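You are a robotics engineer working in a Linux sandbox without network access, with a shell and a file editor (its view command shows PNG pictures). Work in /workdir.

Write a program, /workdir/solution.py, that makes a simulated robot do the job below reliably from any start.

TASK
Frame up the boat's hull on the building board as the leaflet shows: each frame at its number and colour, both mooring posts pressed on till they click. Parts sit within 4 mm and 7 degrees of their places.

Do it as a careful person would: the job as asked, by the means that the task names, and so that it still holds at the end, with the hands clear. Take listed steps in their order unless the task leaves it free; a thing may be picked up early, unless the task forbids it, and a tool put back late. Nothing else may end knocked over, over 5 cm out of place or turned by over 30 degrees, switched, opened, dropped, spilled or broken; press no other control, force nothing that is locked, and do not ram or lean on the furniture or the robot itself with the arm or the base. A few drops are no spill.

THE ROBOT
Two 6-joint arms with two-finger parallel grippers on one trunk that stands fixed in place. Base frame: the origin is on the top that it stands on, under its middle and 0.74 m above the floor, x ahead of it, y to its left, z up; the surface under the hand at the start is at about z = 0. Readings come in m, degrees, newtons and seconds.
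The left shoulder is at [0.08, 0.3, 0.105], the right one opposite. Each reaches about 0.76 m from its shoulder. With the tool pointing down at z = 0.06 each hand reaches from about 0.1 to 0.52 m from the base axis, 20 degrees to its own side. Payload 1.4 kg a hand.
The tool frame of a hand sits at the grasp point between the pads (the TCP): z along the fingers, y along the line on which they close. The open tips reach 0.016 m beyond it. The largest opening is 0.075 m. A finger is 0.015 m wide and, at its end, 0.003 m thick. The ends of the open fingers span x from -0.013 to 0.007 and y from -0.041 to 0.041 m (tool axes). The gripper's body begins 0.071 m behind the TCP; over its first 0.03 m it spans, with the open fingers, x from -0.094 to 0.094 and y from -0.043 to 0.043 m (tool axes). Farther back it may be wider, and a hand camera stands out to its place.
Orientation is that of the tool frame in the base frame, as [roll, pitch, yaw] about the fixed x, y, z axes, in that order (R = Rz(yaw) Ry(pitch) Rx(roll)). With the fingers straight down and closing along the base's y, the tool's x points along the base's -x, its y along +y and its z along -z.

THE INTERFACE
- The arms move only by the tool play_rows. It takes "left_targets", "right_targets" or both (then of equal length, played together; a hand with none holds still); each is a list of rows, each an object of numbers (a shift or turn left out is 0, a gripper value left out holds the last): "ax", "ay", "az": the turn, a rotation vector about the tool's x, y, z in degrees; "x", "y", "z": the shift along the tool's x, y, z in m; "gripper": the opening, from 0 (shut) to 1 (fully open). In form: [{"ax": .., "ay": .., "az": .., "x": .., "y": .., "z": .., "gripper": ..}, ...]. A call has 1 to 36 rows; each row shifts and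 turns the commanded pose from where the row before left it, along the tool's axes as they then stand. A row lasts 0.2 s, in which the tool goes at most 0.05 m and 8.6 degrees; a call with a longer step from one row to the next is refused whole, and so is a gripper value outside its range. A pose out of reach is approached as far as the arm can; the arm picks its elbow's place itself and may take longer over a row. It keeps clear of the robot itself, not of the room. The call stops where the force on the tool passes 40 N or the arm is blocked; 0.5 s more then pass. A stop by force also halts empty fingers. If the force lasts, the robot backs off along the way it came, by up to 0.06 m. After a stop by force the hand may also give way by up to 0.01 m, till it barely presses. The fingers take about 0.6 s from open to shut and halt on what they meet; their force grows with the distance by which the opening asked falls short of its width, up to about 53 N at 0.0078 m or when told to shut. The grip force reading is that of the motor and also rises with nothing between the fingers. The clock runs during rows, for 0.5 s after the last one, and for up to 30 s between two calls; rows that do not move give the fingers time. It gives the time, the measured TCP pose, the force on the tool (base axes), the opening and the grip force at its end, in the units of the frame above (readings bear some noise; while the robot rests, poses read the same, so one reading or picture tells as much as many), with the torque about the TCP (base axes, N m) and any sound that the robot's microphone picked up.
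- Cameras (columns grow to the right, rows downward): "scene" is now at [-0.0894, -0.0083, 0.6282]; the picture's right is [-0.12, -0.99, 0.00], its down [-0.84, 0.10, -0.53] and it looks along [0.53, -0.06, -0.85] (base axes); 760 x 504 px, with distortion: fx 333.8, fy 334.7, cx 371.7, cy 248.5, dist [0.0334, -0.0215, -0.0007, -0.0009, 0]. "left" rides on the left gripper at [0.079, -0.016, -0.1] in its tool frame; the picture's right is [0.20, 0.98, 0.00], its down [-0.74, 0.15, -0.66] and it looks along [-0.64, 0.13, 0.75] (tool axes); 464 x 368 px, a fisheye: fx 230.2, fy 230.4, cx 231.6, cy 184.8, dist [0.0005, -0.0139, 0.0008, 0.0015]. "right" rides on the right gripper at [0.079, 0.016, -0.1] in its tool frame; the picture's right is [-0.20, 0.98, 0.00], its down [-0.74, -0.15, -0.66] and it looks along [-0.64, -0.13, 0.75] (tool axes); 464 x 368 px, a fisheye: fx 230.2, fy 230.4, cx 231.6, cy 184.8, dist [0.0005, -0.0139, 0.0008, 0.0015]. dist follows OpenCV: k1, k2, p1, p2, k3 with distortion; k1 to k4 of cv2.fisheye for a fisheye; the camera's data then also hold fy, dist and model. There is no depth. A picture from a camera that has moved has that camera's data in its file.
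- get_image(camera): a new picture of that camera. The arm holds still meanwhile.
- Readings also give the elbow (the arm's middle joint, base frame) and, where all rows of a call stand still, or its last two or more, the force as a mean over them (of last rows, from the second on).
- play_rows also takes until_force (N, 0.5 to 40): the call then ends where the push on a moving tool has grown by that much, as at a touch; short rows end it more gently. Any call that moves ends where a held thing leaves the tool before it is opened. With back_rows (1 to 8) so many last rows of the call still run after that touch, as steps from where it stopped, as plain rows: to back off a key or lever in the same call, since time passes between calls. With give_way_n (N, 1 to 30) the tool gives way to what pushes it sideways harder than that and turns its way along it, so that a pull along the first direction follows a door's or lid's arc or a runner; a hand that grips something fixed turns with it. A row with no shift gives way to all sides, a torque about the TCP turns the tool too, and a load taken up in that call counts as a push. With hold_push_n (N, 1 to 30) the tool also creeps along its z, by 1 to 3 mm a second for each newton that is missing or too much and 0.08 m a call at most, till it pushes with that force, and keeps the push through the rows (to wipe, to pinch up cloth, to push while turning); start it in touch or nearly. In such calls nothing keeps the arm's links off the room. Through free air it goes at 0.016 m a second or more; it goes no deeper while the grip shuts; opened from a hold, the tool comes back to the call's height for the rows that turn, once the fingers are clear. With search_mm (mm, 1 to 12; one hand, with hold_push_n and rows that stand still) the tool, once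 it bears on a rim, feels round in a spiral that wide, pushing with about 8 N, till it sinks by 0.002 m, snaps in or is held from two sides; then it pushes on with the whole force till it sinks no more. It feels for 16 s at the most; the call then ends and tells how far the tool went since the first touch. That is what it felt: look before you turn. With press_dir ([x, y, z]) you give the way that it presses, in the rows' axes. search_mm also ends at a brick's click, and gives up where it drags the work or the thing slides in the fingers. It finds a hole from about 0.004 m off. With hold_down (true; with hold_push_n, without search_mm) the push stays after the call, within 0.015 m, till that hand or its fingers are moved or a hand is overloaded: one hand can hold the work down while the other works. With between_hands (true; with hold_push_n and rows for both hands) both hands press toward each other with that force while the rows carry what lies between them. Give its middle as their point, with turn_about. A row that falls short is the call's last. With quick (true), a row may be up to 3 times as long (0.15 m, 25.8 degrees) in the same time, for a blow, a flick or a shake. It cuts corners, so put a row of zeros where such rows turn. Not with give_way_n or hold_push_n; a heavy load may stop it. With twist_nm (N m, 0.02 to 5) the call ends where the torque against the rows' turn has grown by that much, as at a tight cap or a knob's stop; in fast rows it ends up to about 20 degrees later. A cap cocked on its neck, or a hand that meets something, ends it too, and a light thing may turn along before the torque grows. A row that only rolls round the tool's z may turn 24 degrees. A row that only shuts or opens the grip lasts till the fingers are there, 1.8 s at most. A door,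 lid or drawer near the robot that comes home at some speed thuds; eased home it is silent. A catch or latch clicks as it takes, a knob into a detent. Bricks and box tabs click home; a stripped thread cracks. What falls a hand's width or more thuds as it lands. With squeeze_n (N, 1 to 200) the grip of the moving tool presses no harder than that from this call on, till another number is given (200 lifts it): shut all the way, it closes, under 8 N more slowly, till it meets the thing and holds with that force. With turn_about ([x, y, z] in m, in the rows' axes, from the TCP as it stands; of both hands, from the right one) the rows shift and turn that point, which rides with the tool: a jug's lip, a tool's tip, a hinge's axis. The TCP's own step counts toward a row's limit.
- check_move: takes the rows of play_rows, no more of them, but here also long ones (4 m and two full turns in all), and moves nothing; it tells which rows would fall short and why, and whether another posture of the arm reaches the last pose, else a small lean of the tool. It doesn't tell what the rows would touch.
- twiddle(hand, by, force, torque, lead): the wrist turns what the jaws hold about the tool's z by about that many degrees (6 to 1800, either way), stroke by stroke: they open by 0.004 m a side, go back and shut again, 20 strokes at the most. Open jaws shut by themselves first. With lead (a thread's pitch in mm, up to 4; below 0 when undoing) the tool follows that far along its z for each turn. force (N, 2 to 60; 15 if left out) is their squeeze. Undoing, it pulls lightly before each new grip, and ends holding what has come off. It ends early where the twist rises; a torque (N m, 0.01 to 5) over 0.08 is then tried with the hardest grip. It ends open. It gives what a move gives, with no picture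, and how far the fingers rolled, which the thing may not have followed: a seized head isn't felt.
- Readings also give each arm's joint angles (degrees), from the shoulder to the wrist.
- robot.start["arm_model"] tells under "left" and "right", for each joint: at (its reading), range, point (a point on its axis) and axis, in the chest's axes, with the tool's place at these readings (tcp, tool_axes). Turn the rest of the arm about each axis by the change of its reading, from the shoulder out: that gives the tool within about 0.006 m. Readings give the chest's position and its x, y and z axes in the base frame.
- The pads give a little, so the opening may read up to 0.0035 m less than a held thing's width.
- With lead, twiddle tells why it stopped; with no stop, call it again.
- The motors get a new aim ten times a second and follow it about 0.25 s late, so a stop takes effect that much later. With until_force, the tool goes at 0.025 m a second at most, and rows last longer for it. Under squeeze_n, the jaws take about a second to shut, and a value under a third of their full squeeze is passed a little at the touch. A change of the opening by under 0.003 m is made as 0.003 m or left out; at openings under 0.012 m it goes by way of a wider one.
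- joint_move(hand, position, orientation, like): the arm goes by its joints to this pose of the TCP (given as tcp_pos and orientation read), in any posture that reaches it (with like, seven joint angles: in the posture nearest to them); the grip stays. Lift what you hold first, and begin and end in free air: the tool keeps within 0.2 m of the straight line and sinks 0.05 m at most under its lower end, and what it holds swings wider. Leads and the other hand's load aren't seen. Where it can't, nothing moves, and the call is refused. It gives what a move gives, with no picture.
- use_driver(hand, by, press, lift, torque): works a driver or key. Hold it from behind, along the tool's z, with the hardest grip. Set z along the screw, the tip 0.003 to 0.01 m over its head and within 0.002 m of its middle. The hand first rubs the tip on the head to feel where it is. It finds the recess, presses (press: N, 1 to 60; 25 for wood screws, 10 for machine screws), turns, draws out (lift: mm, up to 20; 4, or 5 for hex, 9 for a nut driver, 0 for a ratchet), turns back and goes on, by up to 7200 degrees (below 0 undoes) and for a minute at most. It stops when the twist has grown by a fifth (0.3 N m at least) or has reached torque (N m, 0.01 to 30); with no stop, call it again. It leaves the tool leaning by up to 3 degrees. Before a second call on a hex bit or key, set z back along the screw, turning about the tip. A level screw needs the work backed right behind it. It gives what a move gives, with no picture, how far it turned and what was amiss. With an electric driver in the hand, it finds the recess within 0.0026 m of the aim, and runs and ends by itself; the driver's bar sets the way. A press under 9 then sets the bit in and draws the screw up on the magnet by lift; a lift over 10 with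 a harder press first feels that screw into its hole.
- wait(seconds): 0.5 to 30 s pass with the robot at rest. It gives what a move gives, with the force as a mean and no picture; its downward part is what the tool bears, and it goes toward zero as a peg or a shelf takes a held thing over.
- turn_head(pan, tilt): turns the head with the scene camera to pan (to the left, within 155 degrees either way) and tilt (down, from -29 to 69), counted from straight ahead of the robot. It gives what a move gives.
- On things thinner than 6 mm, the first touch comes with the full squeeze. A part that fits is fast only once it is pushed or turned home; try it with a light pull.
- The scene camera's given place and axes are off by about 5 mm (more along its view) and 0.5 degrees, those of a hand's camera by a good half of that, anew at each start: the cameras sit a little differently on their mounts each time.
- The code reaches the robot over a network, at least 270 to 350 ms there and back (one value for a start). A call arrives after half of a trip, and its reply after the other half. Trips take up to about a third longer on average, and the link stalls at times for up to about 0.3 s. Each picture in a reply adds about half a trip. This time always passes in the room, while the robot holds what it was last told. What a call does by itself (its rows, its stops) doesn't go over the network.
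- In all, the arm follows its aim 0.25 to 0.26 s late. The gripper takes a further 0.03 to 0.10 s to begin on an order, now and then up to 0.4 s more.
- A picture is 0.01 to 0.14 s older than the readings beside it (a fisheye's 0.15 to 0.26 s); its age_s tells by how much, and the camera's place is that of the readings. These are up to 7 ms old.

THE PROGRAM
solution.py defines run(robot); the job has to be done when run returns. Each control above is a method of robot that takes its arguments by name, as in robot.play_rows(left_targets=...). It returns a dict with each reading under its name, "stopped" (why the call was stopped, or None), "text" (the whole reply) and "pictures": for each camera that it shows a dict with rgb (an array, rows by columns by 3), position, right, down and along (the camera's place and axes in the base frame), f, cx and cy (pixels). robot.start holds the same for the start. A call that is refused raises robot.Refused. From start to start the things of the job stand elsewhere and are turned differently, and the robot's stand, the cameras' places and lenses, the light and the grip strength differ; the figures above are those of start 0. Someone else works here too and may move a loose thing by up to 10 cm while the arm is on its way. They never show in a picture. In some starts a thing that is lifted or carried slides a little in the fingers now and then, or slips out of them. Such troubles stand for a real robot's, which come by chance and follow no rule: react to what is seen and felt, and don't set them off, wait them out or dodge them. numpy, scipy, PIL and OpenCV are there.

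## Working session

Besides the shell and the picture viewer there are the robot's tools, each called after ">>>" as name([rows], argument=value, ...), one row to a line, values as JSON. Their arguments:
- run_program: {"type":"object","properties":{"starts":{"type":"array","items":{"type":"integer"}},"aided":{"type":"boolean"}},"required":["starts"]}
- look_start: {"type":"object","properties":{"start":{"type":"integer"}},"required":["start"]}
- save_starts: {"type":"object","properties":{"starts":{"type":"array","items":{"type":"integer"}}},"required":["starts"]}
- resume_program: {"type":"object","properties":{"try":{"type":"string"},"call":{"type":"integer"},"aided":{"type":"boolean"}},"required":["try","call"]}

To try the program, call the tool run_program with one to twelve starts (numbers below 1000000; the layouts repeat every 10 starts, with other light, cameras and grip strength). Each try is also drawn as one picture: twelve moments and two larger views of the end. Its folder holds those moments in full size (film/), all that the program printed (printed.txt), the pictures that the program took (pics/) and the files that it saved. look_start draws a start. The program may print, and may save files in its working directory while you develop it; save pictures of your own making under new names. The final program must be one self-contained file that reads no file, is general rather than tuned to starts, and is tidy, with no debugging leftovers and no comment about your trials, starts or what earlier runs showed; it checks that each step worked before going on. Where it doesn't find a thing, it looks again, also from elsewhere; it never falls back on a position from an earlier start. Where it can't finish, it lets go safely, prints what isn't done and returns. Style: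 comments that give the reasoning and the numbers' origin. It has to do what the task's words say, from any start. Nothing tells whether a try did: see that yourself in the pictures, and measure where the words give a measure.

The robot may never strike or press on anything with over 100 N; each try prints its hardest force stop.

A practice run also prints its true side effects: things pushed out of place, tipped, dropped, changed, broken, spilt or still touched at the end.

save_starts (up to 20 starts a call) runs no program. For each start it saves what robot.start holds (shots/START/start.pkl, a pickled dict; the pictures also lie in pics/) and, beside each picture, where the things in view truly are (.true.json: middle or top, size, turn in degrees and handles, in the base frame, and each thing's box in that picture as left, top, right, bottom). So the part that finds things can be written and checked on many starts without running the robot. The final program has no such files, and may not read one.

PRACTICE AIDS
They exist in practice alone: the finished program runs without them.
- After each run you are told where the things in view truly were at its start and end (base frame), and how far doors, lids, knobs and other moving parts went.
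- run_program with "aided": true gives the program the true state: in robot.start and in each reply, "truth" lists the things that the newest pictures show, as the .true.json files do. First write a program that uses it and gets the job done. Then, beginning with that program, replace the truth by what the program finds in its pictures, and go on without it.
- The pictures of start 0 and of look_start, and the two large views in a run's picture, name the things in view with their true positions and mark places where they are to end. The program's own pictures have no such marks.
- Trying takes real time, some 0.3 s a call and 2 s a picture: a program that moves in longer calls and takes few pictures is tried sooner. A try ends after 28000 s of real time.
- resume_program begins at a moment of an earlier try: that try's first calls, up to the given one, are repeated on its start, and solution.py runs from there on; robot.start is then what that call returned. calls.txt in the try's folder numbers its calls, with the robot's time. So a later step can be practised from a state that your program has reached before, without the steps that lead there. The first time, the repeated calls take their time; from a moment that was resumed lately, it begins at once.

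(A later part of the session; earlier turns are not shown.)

```bash
cd /workdir && ls src dev runs | head -100 && wc -l src/*.py && cat src/i_job.py
```

```text
dev:
L.py
Z.py
a14.py
a4.py
b1.py
cam.py
ck.py
dr.py
dry.py
dv.py
e1.py
e10.py
e2.py
e3.py
e4.py
e5.py
e6.py
e7.py
e8.py
e9.py
f2.py
f3.py
f4.py
h1.py
h2.py
h3.py
harness.py
hook1.py
hook_draw.py
hook_drop.py
hook_feel.py
hook_peck.py
hook_tilt.py
hv.py
jb.py
jt.py
k0.py
kin.py
lay.py
m1.py
m_arm.py
m_arm2.py
m_bed.py
m_board.py
m_deck.py
m_fing.py
m_fing2.py
m_frame.py
m_keel.py
m_str.py
mont.py
p1.py
p2.py
p3.py
p4.py
pk.py
pl.sh
plot.py
q1.py
q2.py
r1.py
r2.py
replay.py
s35.py
show.py
sv.py
t1.py
t10.py
t11.py
t2.py
t3.py
t4.py
t5.py
t6.py
t7.py
t8.py
t9.py
tape.py
xlib.py

runs:
002_start8
003_start4
004_start4
005_start14
006_start14
007_start14
008_start14
008_start23
009_start14
010_start14
010_start23
011_start0
011_start1
011_start2
011_start3
011_start4
011_start5
011_start6
    68 src/a_base.py
   127 src/b_shape.py
   284 src/c_vision.py
    87 src/d_parts.py
    54 src/e_kin.py
   259 src/f_find.py
   285 src/g_arm.py
   303 src/h_plan.py
   658 src/i_job.py
  2125 total
# ---------------------------------------------------------------- the job

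PANS = (0, 25, -25)  # of the head, for a first look and for two more


class Job:
    def __init__(self, robot):
        self.robot, self.room = robot, Room()
        self.arms = [Arm(robot, side) for side in ("left", "right")]
        self.arms[0].other, self.arms[1].other = self.arms[::-1]
        self.board = Node(np.eye(4), shape=board_shape())
        self.stand = Node(np.eye(4), shape=stand_shape())
        self.racks = [Node(np.eye(4), shape=rack_shape()) for _ in range(2)]
        self.slots = [Seat(rack, pose(k * RACK_PITCH, 0, 10), 66) for rack in self.racks for k in range(4)]
        self.parts, self.heel, self.upset = make_parts(self.board), 0.0, False
        self.busy = self.last = self.errand = None  # the latest arm, part and move
        self.steps = [self.parts[first:last] for first, last in ((0, 1), (1, 9), (9, 12), (12, 14), (14, 16), (16, 18))]
        (self.keel,), self.frames, self.beds, self.stringers, self.decks, self.posts = self.steps

    # ---- getting about

    def park(self, arm, posture=PARKED):
        """Fold the arm and swing it aside; only there does it stretch out, if at all."""
        parked, posture = (joints * [arm.sign, 1, 1, 1, 1, 1] for joints in (PARKED, posture))
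        path = []
        if arm.aim[0] * arm.sign < PARKED[0] - 5:
            path = route(self.room, arm, np.append(np.clip(arm.aim[0], -50, 50), PARKED[1:]), arm.opening) + [parked]
        if path or np.abs(arm.aim - posture).max() > 3:
            arm.play(arm.paced(path + [posture], 48))

    def travel(self, arm, goal, opening=None):
        """Go by a safe way to a true tool pose."""
        if not arm.other.held:
            self.park(arm.other)
        self.busy, arm.fix, arm.fresh, arm.lag, arm.glides = arm, np.eye(4), True, np.zeros(6), 0
        arm.note(arm.reply)
        joints = arm.joints_for(goal)
        if arm.aim[0] * arm.sign > PARKED[0] - 5:
            self.park(arm)
            arm.play(arm.paced([np.append(arm.sign * 50, PARKED[1:])], 48))
        path = route(self.room, arm, joints, max(arm.opening, opening or 0))
        if not arm.play(arm.paced(path, 32 if arm.held else 42, 1), opening):
            raise Mishap(f"the {arm.side} arm was stopped on its way ({arm.reply['stopped']})")

    def back_off(self, arm):
        """Come up and away from whatever went wrong."""
        arm.lag = np.zeros(6)
        if not arm.held:
            arm.grip(arm.opening + 6)
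        arm.play(arm.line(shifted(arm.tool.world(), (UP if arm.held else outward(arm.tool.world())) * 50), 10, 1))

    # ---- the overview

    def overview(self, pan):
        for arm in self.arms:
            self.park(arm, OUT_OF_SIGHT)
        self.robot.turn_head(pan=pan, tilt=52)
        picture = self.robot.get_image(camera="scene")["pictures"]["scene"]
        return Search(View(picture, Node(camera_pose(picture))))

    def survey(self, pan):
        """Find the board, the stand and the racks with all that is in them, and the parts on the bare table."""
        search = self.overview(pan)
        score = search.locate(self.board, [self.board], "white", count=10)
        search.claim([self.board])
        self.board.doubt = None  # all else is measured from it
        self.keel.rest_in(Seat(self.stand, pose(-8.5, 0, 8), 24), on_table(1.5, 0.3))
        for stringer, (x, y) in zip(self.stringers, ((102.9, -39), (96.9, -79))):
            stringer.rest_in(Seat(self.stand, pose(x, y, 18), 15), on_table(2, 0.7))
        bodies = [self.stand, self.keel] + self.stringers
        scores = [score, search.locate(self.stand, bodies, "wood", count=4)]
        search.claim(bodies)
        blank = Shape(self.frames[1].shape.solids[:1])
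        for rack in self.racks:
            bodies = [rack] + [Node(slot.local, None, rack, blank) for slot in self.slots[:4]]
            scores.append(search.locate(rack, bodies, "wood", 180, 4))
            search.claim(bodies)
        if min(scores) < 0.48:
            raise Mishap("the board, the stand and the racks are not all to be seen")
        # Which frame is in which slot shows in the coloured patch at its top.
        patch = np.stack(np.meshgrid([-1.0, 1], [-6, -2, 2, 6], [55, 59]), -1).reshape(-1, 3)
        seen = np.array([search.colour_at(apply(slot.world(), patch)) for slot in self.slots])
        misfit = seen - PAINT_LOG[[PAINT_INDEX[colour] for colour in COLOURS]][:, None]
        misfit = (hue_of(misfit) ** 2).sum(-1) + 0.5 * misfit.mean(-1) ** 2
        for frame, slot in zip(self.frames, linear_sum_assignment(misfit)[1]):
            frame.rest_in(self.slots[slot], [0.4, 1.5, 0.1, 0.5, 2, 0.5])
        self.room.bodies = [self.board, self.stand, *self.racks, self.keel, *self.frames, *self.stringers]
        log("survey", np.round(scores, 2), linear_sum_assignment(misfit)[1] , step_of(self.board.local))
        search = Search(search.view)
        search.claim(self.room.bodies)
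        for part in self.decks + self.beds + self.posts:
            self.find_on_table(search, part)
        self.room.set_clutter(search.clutter())

    def find_on_table(self, search, part):
        """Look for a part that stands upright on the bare table; True if it is found."""
        last, part.parent, part.seat = part.world(), None, None
        score = search.locate(part, [part], part.paint, part.period, 6)
        log("found", part.name, round(score, 2), step_of(part.local)[[0, 1, 5]])
        if score > 0.55:
            part.rest_in(Seat(None, part.local, 15), on_table(2, 3))
            search.claim([part])
            self.room.bodies.append(part)
        else:
            part.local = last
        return score > 0.55

    # ---- finding a part again

    def seek(self, part):
        """Look for a part that has fallen or been moved, alone or with what bears it; True if it is found."""
        root, last = part.chain()[-1], [part.centre()] if part.last_seat else []
        if (part.fell or root is self.board) and self.hunt(part, last.pop()):
            return True
        for pan in PANS:
            search = self.overview(pan)
            if root in (self.stand, *self.racks) and pan == PANS[0] and self.follow(search, root):
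                part.rest_in(part.last_seat, part.doubt)
                return True
            self.room.bodies = [body for body in self.room.bodies if body is not part]
            search.claim(self.room.bodies)
            found = part.paint != "ply" and self.find_on_table(search, part)
            self.room.set_clutter(search.clutter())
            # Found where a close look has just missed it, the part does not stand as the head takes it to.
            if found and all(norm(part.centre() - place) > 10 for place in last):
                return True
            patches = search.patches(LIT_PLY if part.paint == "ply" else PAINT_INDEX[part.paint], part.radius, 5, 3)
            if any(self.hunt(part, place) for place in [*last, *patches]):
                return True
            last = []
        return False

    def follow(self, search, root):
        """If the stand or a rack has been moved, find it anew; True if so."""
        family, before, search = self.room.family(root), root.local, Search(search.view)
        search.claim([body for body in self.room.bodies if body not in family])
        staying = search.slide(root, family, 5)[0]
        search.locate(root, family, "wood", 360, 4)
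        log("follow", staying, search.slide(root, family, 1)[0], step_of(inv(before) @ root.local))
        if search.slide(root, family, 1)[0] < staying + 0.05:
            root.local = before
            return False
        search.claim(family)
        self.room.set_clutter(search.clutter())
        return True

    def hunt(self, part, place):
        """Look closely round a place for a part that may lie any way; True if it is found."""
        self.room.bodies = [body for body in self.room.bodies if body is not part]
        part.lose(fell=True)
        place = place * (1 - UP) + 30 * UP
        views = self.views_of(place)
        part.fell = False
        if not views:
            return False
        hunt = Hunt(views, part, self.room.bodies, place)
        share = hunt.best()
        log("HUNT", part.name, len(views), share, part.centre(), np.arccos(part.local[2, 2]) / DEG)
        if share < 0.55:
            part.local = hunt.last
            return False
        bearer = hunt.bearer()
        local = part.local if bearer is None else inv(bearer.world()) @ part.local
        part.rest_in(Seat(bearer, local, 20 if bearer is None else 66 if part in self.frames else 50), [1.5] * 3 + [2] * 3)
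        self.room.bodies.append(part)
        for home in part.homes:
            if part not in self.posts and self.seated(part, home):
                self.leave_in(part, home)
        return True

    # ---- close looks

    def calibrate(self, arm):
        """Learn where the camera sits from the fingers, and the joints' offsets from the board."""
        seen = 0
        for k, (x, heading, pitch) in enumerate(((-40, 0, 35), (-110, 25, 25), (0, -55, 30))):
            tool = self.board.world() @ pose(arm.sign * x, -25, 110 - 10 * k, az=90) @ pointing(arm.sign * heading, pitch)
            tool = max((shifted(tool, [-back, 0, 0]) for back in range(0, 90, 10)),
                       key=lambda tool: min(leeway(arm.joints_for(tool)), 8))
            self.travel(arm, tool, (75, 45, 20)[k])
            view = arm.picture()
            view.fingers = arm.shells
            if k == 0:
                fit([view], arm.shells, self.room.bodies, [arm.camera])
            view.fingers = arm.hand[:2]
            fit([view], [self.board], self.room.bodies, [arm.tool], tries=8)
            view.fingers = arm.shells
            result = fit([view], [self.board] + arm.shells, self.room.bodies, [arm.tool, arm.camera], 5)
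            log("calibrate", arm.side, result.support(self.board), result.support(*arm.shells))
            if result.support(self.board)[0] > 0.6:
                seen += 1
                arm.learn(result)
                arm.camera.expect(arm.camera.local, result.spread(arm.camera) + np.diag([0.1] * 3 + [0.001] * 3))
            log("   ", arm.error, step_of(inv(arm.mount) @ arm.camera.local))
        if seen < 2:
            raise Mishap(f"the {arm.side} hand does not see the board where the head saw it")

    def look(self, arm):
        if self.keel.done:
            self.keel.expect(self.keel.prior)  # the boat rocks at a touch, and rights itself when it is left alone
        return arm.picture()

    def loose(self, part):
        """The seated parts whose play matters to this one."""
        return [other for other in [self.keel] + self.frames * (part not in self.frames) + self.decks if other.done and other is not part]

    def sight(self, arm, part, first):
        """Measure a part that is not in this hand."""
        root = part.chain()[-1]
        family, level = self.room.family(root), np.abs(root.local[2, :3]).max() > 0.9999 and not part.seat.air
        if root is not self.board:
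            # The head's measure is the worse, the farther a thing stands from the board.
            shift = 5 + norm(part.centre() - self.board.local[:3, 3]) / 100 if first else 1
            yaw = 1 if not first else 6 if root is part else 2.5
            root.expect(root.local, turned_doubt(root.local, on_table(shift, yaw)) if level else [4 if first else 1] * 6)
        free = [arm.tool, part] + (self.loose(part) if root is self.board else part.chain()[1:])
        view, trials = self.look(arm), []
        starts = [node.local for node in free]
        # From afar, a bed looks square and a lying post's ends look alike.
        twin = 90 if part in self.beds else 180 if part in self.posts and abs(part.local[2, 2]) < 0.5 else 0
        for yaw in (0, twin) if twin and first and part is root else (0,):
            for node, start in zip(free, starts):
                node.local = start
            if yaw:
                part.expect(pose(*part.centre(), az=yaw) @ shifted(part.local, -part.centre()))
            result = fit([view], family, self.room.bodies, free, tries=8 if first else 3)
            trials.append((merit(result.sets, free) / max(len(result.which), 1), result, [node.local for node in free]))
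            log("      sight", part.name, trials[-1][0], result.support(part), result.support(*family), step_of(inv(root.prior) @ root.local), step_of(inv(part.prior) @ part.local))
        _, result, poses = max(trials, key=lambda trial: trial[0])
        share, count = result.support(part)
        shown = share >= (0.63 if first else 0.42) and count >= 12
        for node, found in zip(free, poses if shown else starts):
            node.local = found
        if not shown:
            part.lose(fell=False)
            raise Mishap(f"the {part.name} is not where it was seen")
        arm.learn(result)

    def watch(self, arm, first=False):
        """Measure the held part and, near it, the boat."""
        part, boat, view = arm.held, self.room.family(self.board), self.look(arm)
        result = fit([view], boat + [part], self.room.bodies, [arm.tool, arm.palm] + self.loose(part))
        if self.has_slid(arm, view, *result.support(part)):
            result = fit([view], boat + [part], self.room.bodies, result.free)
        log("      watch", result.support(part), result.support(*boat), "tool", step_of(inv(arm.tool.prior) @ arm.tool.local), "palm", step_of(arm.palm.local))
        arm.learn(result)
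        if first:  # lower down, the boat may hide the part
            arm.palm.expect(arm.palm.local)

    def has_slid(self, arm, view, share, count):
        """If the held part shows clearly better somewhere else between the pads, take it to be there."""
        if share > 0.9 or not count:
            return False
        part = arm.held
        part.parent = slide = Node(np.eye(4), [5, 0.3, 5, 0.5, 7, 0.5], arm.palm)
< truncated lines 367-486 >
                if gate.height and (gate.level(part.error(seat)) > gate.height - 3 or gate.ends.any()):
                    self.watch(arm)
                passed = not gate.height or gate.level(part.error(seat)) < gate.height - 1.8
            if not passed:
                log("  STUCK", part.error(seat))
                index = np.argmin([abs(other.height - other.level(part.error(seat))) for other in seat.gates[:index + 1]])
                hunches[index].miss((tried - seat.gates[index].place)[:2])
            elif gate is seat.gates[-1]:
                way = np.linspace(at, at * [1, 1, 0] - 4 * UP, 3 + int(abs(at[2]) / 3))[1:]
                arm.shift((way - at) @ seat.world()[:3, :3].T)
                return True
            else:
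                index += 1
        return False

    def draw_on(self, arm, part, seat, at, place, gate, hunch):
        """Feel a hole onto its peg or tab; returns whether it is on, and the new `at`.

        Tilted and set down short of its place, the part has the peg's edge in its hole.  It is drawn along,
        pressing with a few newtons, till the hole's wall must have met the peg, and is then set upright."""
        def follow(start, *legs):
            steps = [start]
            for end, rows in legs:
                steps += list(np.linspace(steps[-1], end, rows + 1)[1:])
            poses = np.array([seat.world() @ pose(x, y, z, ay=tilt) for x, y, z, tilt in steps])
            arm.nudge(poses[1:] @ inv(poses[0]))

        (x, y, _), level, tilt = place, gate.height - gate.depth * hunch.firmness, seat.tilt
        end = np.array([x / 3, y, min(level - 3, gate.height - 8)])
        follow([*at, tilt], ([*place, tilt], 1 + 2 * (at[2] > place[2] + 3)), ([x, y, level + 1, tilt], 5),
               ([gate.draw, y, level, tilt], 14), ([x / 3, y, level - 1, tilt], 6), ([*end, 0], 5))
        log("  upright", part.error(seat), arm.reply[arm.side + "_force"], hunch.firmness)
        self.watch(arm)
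        log("  seen", part.error(seat))
        off = self.unrocked(part, seat)
        if part.error(seat)[2] < min(gate.height - 2, 0.76 * gate.height) and norm(off[:2]) < 4:
            return True, end
        # Pressed too lightly, it skips over the edge; too firmly, friction holds it where it was set down.
        hunch.firmness = np.clip(hunch.firmness * (1.25 if off[0] * np.sign(gate.draw) > 0.5 else 0.75), 0.45, 1.6)
        hover = np.append(place[:2], seat.gates[0].hover(tilt)[2])
        follow([*end, 0], ([*hover, 0], 5), ([*hover + 10 * UP, tilt], 3), ([*hover + 3 * UP, tilt], 3), ([*hover, tilt], 3), ([*hover, tilt], 1))
        self.watch(arm)
        log("  lifted", part.error(seat))
        return False, hover + (self.unrocked(part, seat) - hover).clip(-4, 4) * 0.8

    @staticmethod
    def askew(part, seat):
        """How far the part is turned from the way it should go in; 1 is just tolerable."""
        turned = part.error(seat)[3:] - [0, seat.tilt, 0]
        swing = np.abs(np.cross(turned * DEG, part.shape.corners)).max(0)
        return max(*(swing / [1.2, 1.2, 2.2 + abs(seat.tilt)]), norm(turned) / 1.5)

    @staticmethod
    def press(arm, point, most):
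        """Push straight down at a point, harder and harder up to `most` newtons, till a post clicks."""
        change, start = arm.springs(point) @ UP, arm.aim
        for push in range(3, most + 1, 3):
            if arm.snapped or not arm.play([start - change * (push - 1.5), start - change * push]):
                break
            log("  press", push, arm.snapped, arm.reply[arm.side + "_force"])
        arm.play(arm.paced([start], 6))

    def thumb(self, arm, post):
        """Press a post that stands on its peg home with the shut fingers' ends."""
        upright = self.viewpoint(arm, post.world()[:3, 3], 20)

        def over(height):
            return shifted(upright, apply(post.world(), post.shape.high * UP) + height * UP - (upright @ TIP)[:3, 3])

        self.travel(arm, over(LOOK_HEIGHT), 0)
        for height in (12, 6, 6):
            self.sight(arm, post, False)
            arm.glide(over(height))
        arm.play(arm.line(over(-4), 3))
        self.press(arm, post.world()[:3, 3], 30)
        arm.play(arm.line(over(LOOK_HEIGHT), 10, 1), 40)

    def insert(self, arm, part, seat):
        hover, hunches = seat.gates[0].hover(seat.tilt) + 2 * UP, [Hunch(gate) for gate in seat.gates]
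        self.travel(arm, self.carrying(arm, seat, np.append(hover[:2], seat.rise)))
        for _ in range(4):
            self.watch(arm, True)
            for _ in range(5):
                arm.glide(self.carrying(arm, seat, hover))
                self.watch(arm)
                log("  hover", part.error(seat) - np.append(hover, [0, seat.tilt, 0]))
                if norm(part.error(seat)[:2] - hover[:2]) < 3 and self.askew(part, seat) < 1:
                    break
            self.heel = turn_of(self.keel.local)[0]
            if self.lower(arm, part, seat, hunches):
                return
            arm.shift(np.outer(np.arange(4, max(hover[2] + 16 - part.error(seat)[2], 9), 4), UP))
        raise Mishap(f"the {part.name} does not go in")

    @staticmethod
    def carrying(arm, seat, offset):
        """The tool pose that holds the part so far from a seat."""
        return seat.world() @ pose(*offset, ay=seat.tilt) @ inv(arm.held.world()) @ arm.tool.world()

    def put(self, arm, part, seat):
        if seat.air:
            self.travel(arm, self.carrying(arm, seat, 0 * UP))
            part.seat = seat
            part.expect(part.local, [1] * 6)
            return
        if seat.gates:
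            arm.snapped = False
            self.insert(arm, part, seat)
            if part in self.posts:
                self.press(arm, part.world()[:3, 3], 18)  # any harder, and it slides in the fingers
            log("  down", part.error(seat))
        else:
            self.travel(arm, pose(z=seat.rise) @ self.carrying(arm, seat, 0 * UP))
            arm.play(arm.line(pose(z=-6) @ self.carrying(arm, seat, 0 * UP), 4))
        arm.shift([2 * UP, 4 * UP])
        if not seat.gates:
            off = inv(seat.local) @ part.world()
            seat = Seat(None, shifted(seat.local, seat.local[:3, :3] @ off[:3, 3] * (1 - UP)), seat.rise)
        part.rest_in(seat, [0.7, 1, 3, 1.5, 1.5, 1] if seat.gates else on_table(2, 3))
        self.let_go(arm, 35)
        if part in self.beds and seat.gates:  # the frames hide a bed from where the hand now is
            self.travel(arm, self.viewpoint(arm, seat.world()[:3, 3], 30))
        self.sight(arm, part, not seat.gates)
        if part in self.posts and seat.gates and not arm.snapped and norm(part.error(seat)[:2]) < 4:
            self.thumb(arm, part)
            self.sight(arm, part, False)
        log("RESULT", part.name, part.error(seat))
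        if seat.gates and not (self.seated(part, seat) and (arm.snapped or part not in self.posts)):
            part.rest_in(Seat(seat.bearer, part.local, seat.rise), [1] * 6)
            raise Mishap(f"the {part.name} does not sit right")
        if seat.gates:
            self.leave_in(part, seat)

    def leave_in(self, part, seat):
        """A part that sits right is where its seat is, within the seat's play."""
        part.rest_in(seat, [0.4, 0.4, 0.2, 0.5, 0.1, 0.15] if part is self.keel else [0.3, 0.2, 0.2, 0.3, 0.6, 1.5])
        part.done = seat in part.homes

    @staticmethod
    def seated(part, seat):
        """The task allows 4 mm and 7 degrees; a part that has caught is, at one end, as high as that gate."""
        error, ends = part.error(seat), part.shape.corners * [1, 0, 1]
        off = apply(pose(*error), ends) - ends
        lowest = min(gate.height for gate in seat.gates if gate.height)
        return norm(off.mean(0)[:2]) < 3.5 and off[:, 2].max() < min(0.6 * lowest, 5) and norm(error[3:]) < 6.5

    def viewpoint(self, arm, place, pitch):
        """A tool pose that looks at a place on the boat from the robot's side."""
        tool = pose(*place + 60 * UP, az=yaw_of(self.board.world()) + 90) @ pose(-20) @ pointing(0, pitch)
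        return max((tool @ pose(back, 0, 0) for back in range(0, 90, 10)), key=lambda tool: min(leeway(arm.joints_for(tool)), 8))

    # ---- deciding

    def vacant(self, part, seats):
        middles = [apply(other.seat.world(), other.middle) for other in self.parts
                   if other is not part and other.seat and other.paint == part.paint and other is not self.keel]
        return [seat for seat in seats if all(norm(apply(seat.world(), part.middle) - middle) > 8 for middle in middles)]

    def table_stops(self, part, face, count=3):
        """Roomy places near the table's middle for the part to lie on one of its faces, at eight turns."""
        lying = pose(z=-apply(face, part.shape.corners - part.middle)[:, 2].min()) @ face @ pose(*-part.middle)
        places = np.array(list(itertools.product(range(170, 400, 15), range(-180, 181, 15), [0])), float)
        seats = []
        for yaw in range(0, 360, 45):
            outline = apply(pose(az=yaw) @ lying, part.shape.points[::len(part.shape.points) // 30])
            points = (places[:, None] + outline).reshape(-1, 3)
            gaps = self.room.distance(points, np.full(len(points), 50.0), [part]).reshape(len(places), -1).min(1)
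            rating = np.where(gaps > 10, gaps - np.hypot(places[:, 0] - 300, places[:, 1]) / 10, -np.inf)
            for _ in range(count):
                best = places[rating.argmax()]
                seats += [Seat(None, pose(*best, az=yaw) @ lying, 20)] * int(np.isfinite(rating.max()))
                rating[np.linalg.norm(places - best, axis=1) < 50] = -np.inf
        return seats

    def stops(self, part):
        """Where a part can wait upright: a frame in another's free slot, the smaller parts on the table."""
        if part in self.frames:
            return self.vacant(part, [seat for frame in self.frames if frame is not part for seat in frame.homes])
        return [] if part is self.keel else self.table_stops(part, part.faces[0])

    def plan(self, part):
        """Home if one grip serves both ends; else by way of a stop, or of the other hand."""
        homes = self.vacant(part, part.homes)
        usual = Planner(self.room, self.arms, part, homes, part.grips)
        move = usual.home()
        if part.seat.air or move and move.price < STOP_PRICE + 2:
            return move
        stops = self.stops(part)
        move = cheapest([move, usual.to_stop(stops, part.grips)])
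        if move and move.price < 4 * STOP_PRICE:
            return move
        # A part that has fallen over is taken in any way that it can be, if only to get it out into the open.
        anyhow = Planner(self.room, self.arms, part, homes, part.rescues)
        lying = [stop for face in part.faces[1:] for stop in self.table_stops(part, face, 2)]
        moves = [move, anyhow.home(), usual.to_stop(stops, part.rescues), anyhow.to_stop(lying, part.rescues)]
        return cheapest(moves) or usual.to_other_hand() or anyhow.to_stop(lying, part.rescues, np.zeros(len(lying)))

    def set_down(self, arm):
        """Put the held part on the table, on whichever face the hand can best manage."""
        part = arm.held
        grips = Grips([(inv(part.world()) @ arm.tool.world(), arm.opening, 0)])
        stops = [stop for face in part.faces for stop in self.table_stops(part, face)]
        prices = Planner(self.room, self.arms, part, stops, grips).ends[arm][:, 0]
        self.put(arm, part, stops[prices.argmin()])

    def advance(self, parts):
        """Do the next thing toward seating one of the parts."""
        for arm in self.arms:
            if arm.held and arm.held.seat is None:  # its move went wrong: once more, and then a new grip
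                move, self.errand = self.errand, None
                return self.put(arm, arm.held, move.seat) if move and move.arm is arm else self.set_down(arm)
        if self.last in parts and self.last.seat is None and self.seek(self.last) and self.last.done:
            return
        # A part that is on its way goes on; otherwise the hardest goes first, while there is room.
        moves = []
        for part in sorted(parts, key=lambda part: part is not self.last):
            move = part.seat and self.vacant(part, part.homes) and self.plan(part)
            moves += [(move.price, part, move)] if move else []
            if part is self.last and (moves or part.seat and part.seat.air):
                break
        if not moves:
            return self.find_a_way(parts)
        _, self.last, move = max(moves, key=lambda entry: entry[0])
        log("PLAN", self.last.name, move.arm.side, "home" if move.seat in self.last.homes else "air" if move.seat.air else "stop", round(np.arccos(-move.hold[2, 2]) / DEG), apply(move.hold, [0, 0, 10]), move.price)
        self.errand = move
        if self.take(self.last, move):
            self.put(move.arm, self.last, move.seat)

    def find_a_way(self, parts):
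        """None of the parts can be taken as things stand."""
        for arm in self.arms:
            if arm.held:
                return self.set_down(arm)
        for part in parts:
            if part.seat:
                part.lose(fell=True)
            if self.seek(part):
                return
        raise Mishap(f"the {parts[0].name} is nowhere to be seen")

    def persist(self, action, tries, finished):
        """Repeat an action, backing off after each mishap, till it has had its effect."""
        for attempt in range(tries):
            checkpoint(self)
            try:
                if self.upset and self.busy:
                    self.back_off(self.busy)
                self.upset = False
                action(attempt)
            except (Mishap, self.robot.Refused) as mishap:
                print(f"Trouble: {mishap}.")
                log("MISHAP", mishap)
                self.upset = True
            if not self.upset and finished():
                return True
        return False

    def prepare(self, attempt):
        self.survey(PANS[attempt])
        for arm in self.arms:
            self.calibrate(arm)

    def clear_hands(self, _):
        for arm in sorted(self.arms, key=lambda arm: not arm.held):
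            if arm.held:
                self.set_down(arm)
            self.park(arm)

    def build(self):
        if not self.persist(self.prepare, len(PANS), lambda: True):
            return
        for group in self.steps:
            while parts := [part for part in group if not part.done]:
                if not self.persist(lambda _: self.advance(parts), 12, lambda: any(part.done for part in parts)):
                    return


def run(robot):
    job = Job(robot)
    job.build()
    job.persist(job.clear_hands, 3, lambda: True)
    missing = [part.name for part in job.parts if not part.done]
    print("Not done: " + ", ".join(missing) if missing else "The hull is framed up and both posts have clicked.")
```

```bash
cd /workdir && sed -n 215,345p src/i_job.py
```

```text
            root.expect(root.local, turned_doubt(root.local, on_table(shift, yaw)) if level else [4 if first else 1] * 6)
        free = [arm.tool, part] + (self.loose(part) if root is self.board else part.chain()[1:])
        view, trials = self.look(arm), []
        starts = [node.local for node in free]
        # From afar, a bed looks square and a lying post's ends look alike.
        twin = 90 if part in self.beds else 180 if part in self.posts and abs(part.local[2, 2]) < 0.5 else 0
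        for yaw in (0, twin) if twin and first and part is root else (0,):
            for node, start in zip(free, starts):
                node.local = start
            if yaw:
                part.expect(pose(*part.centre(), az=yaw) @ shifted(part.local, -part.centre()))
            result = fit([view], family, self.room.bodies, free, tries=8 if first else 3)
            trials.append((merit(result.sets, free) / max(len(result.which), 1), result, [node.local for node in free]))
            log("      sight", part.name, trials[-1][0], result.support(part), result.support(*family), step_of(inv(root.prior) @ root.local), step_of(inv(part.prior) @ part.local))
        _, result, poses = max(trials, key=lambda trial: trial[0])
        share, count = result.support(part)
        shown = share >= (0.63 if first else 0.42) and count >= 12
        for node, found in zip(free, poses if shown else starts):
            node.local = found
        if not shown:
            part.lose(fell=False)
            raise Mishap(f"the {part.name} is not where it was seen")
        arm.learn(result)

    def watch(self, arm, first=False):
        """Measure the held part and, near it, the boat."""
        part, boat, view = arm.held, self.room.family(self.board), self.look(arm)
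        result = fit([view], boat + [part], self.room.bodies, [arm.tool, arm.palm] + self.loose(part))
        if self.has_slid(arm, view, *result.support(part)):
            result = fit([view], boat + [part], self.room.bodies, result.free)
        log("      watch", result.support(part), result.support(*boat), "tool", step_of(inv(arm.tool.prior) @ arm.tool.local), "palm", step_of(arm.palm.local))
        arm.learn(result)
        if first:  # lower down, the boat may hide the part
            arm.palm.expect(arm.palm.local)

    def has_slid(self, arm, view, share, count):
        """If the held part shows clearly better somewhere else between the pads, take it to be there."""
        if share > 0.9 or not count:
            return False
        part = arm.held
        part.parent = slide = Node(np.eye(4), [5, 0.3, 5, 0.5, 7, 0.5], arm.palm)
        better, part.parent = fit([view], [part], self.room.bodies, [slide], tries=6).support(part), arm.palm
        if better[0] < share + 0.06 + 3 / count or better[1] < 0.7 * count:
            return False
        log("SLID", share, count, better, step_of(slide.local))
        part.expect(slide.local @ part.local)
        return True

    def views_of(self, place):
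        """Pictures of a place from above and from three sides, by the arm that gets there more easily."""
        def viewpoints(arm):
            ahead = np.arctan2(*(place - arm.foot[:3, 3])[1::-1]) / DEG
            for heading, pitch in ((0, 0), (-70, 20), (0, 40), (70, 20)):
                # 30 mm to the camera's side of the fingers, the place shows clear of them.
                tools = np.array([pose(*place) @ pointing(ahead + heading * share, pitch + more) @ pose(-30, 0, -back)
                                  for more, share, back in itertools.product((0, 15, 30, 45), (1, 0.6), (105, 140))])
                joints = arm.joints_for(tools)
                good = (leeway(joints) > 4) & (self.room.clearance(arm, joints, FULL_OPENING, floor=80) > 12)
                yield from [(k, tools[k]) for k in np.nonzero(good)[0][:1]]

        options = {arm: list(viewpoints(arm)) for arm in self.arms}
        arm = min(self.arms, key=lambda arm: sum(k - 20 for k, _ in options[arm]) - arm.sign * place[1] / 100)
        views = []
        for _, tool in options[arm]:
            self.travel(arm, tool, FULL_OPENING)
            views.append(arm.snapshot())
        return views

    # ---- handling

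    def take(self, part, move):
        arm, hold = move.arm, move.hold

        def over(height):
            tool = part.world() @ hold
            return shifted(tool, outward(tool) * height)

        part.expect(part.local @ move.way)
        self.travel(arm, over(LOOK_HEIGHT), move.width + 2 * OPEN_GAP)
        expected = part.world()
        self.sight(arm, part, True)
        if norm(turn_of(inv(expected) @ part.world())) > 30:
            return False
        offsets, out = apply(part.world(), part.shape.points) - (over(0) @ TIP)[:3, 3], outward(over(0))
        above = 8 + (offsets @ out)[np.linalg.norm(np.cross(offsets, out), axis=1) < move.width / 2 + 18].max()
        for _ in range(3):
            arm.glide(over(above))
            self.sight(arm, part, False)
            off = (inv(over(above) @ TIP) @ arm.tool.world() @ TIP)[:3, 3]
            log("  over", off)
            if norm(off) < 1.8:
                break
        if not arm.play(arm.line(over(0), 6), until_force=18):
            part.shun(hold)
            raise Mishap(f"the fingers met something on the way to the {part.name}")
        off = step_of(inv(over(0)) @ arm.tool.world())
        arm.grip(0)
        log("closed", arm.opening, "off", off)
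        if not -4 < arm.opening - move.width < 3 or arm.opening < 1.5:
            arm.grip(move.width + 2 * OPEN_GAP - 6)
            part.shun(hold)
            raise Mishap(f"the fingers did not close on the {part.name} as they should")
        # The pads centre the part and square it up; the rest stays as it was seen.
        arm.palm.expect(np.eye(4), [1.2, 0.4, 1.2, 0.8, 1.5, 0.6])
        part.parent, arm.held = arm.palm, part
        part.expect(inv(hold @ pose(off[0], 0, off[2], 0, off[4], 0)))
        rise, part.seat = part.seat.rise, None
        if arm.other.held:
            self.let_go(arm.other, 60)
        if not arm.play(arm.line(pose(z=rise) @ arm.tool.world(), 10)):
            part.lose(fell=True)
            self.let_go(arm, 10)
            raise Mishap(f"the {part.name} did not come free")
        return True

    def let_go(self, arm, distance):
        arm.held = None
        arm.grip(arm.opening + 2 * RELEASE_GAP + 3)
        arm.play(arm.line(shifted(arm.tool.world(), outward(arm.tool.world()) * distance), 12, 1))

    def line_up(self, arm, part, seat, at, place, play, stroke):
        """Bring the part to hover at `place`; `at` is where the command now puts it.

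        A stroke up and down frees the joints, and they then follow a correction to about 0.4 mm."""
        for _ in range(4):
            off = self.unrocked(part, seat) - place
            if (np.abs(off[:2]) < 0.7 * play)[play > 0].all() and -1.3 < off[2] < 3:
                break
            heights = np.array([0.6, 1, 1, 0.7, 0.45, 0.25, 0.1, 0, 0]) * stroke
            arm.shift((place - at + np.outer(heights, UP)) @ seat.world()[:3, :3].T)
            self.watch(arm)
```

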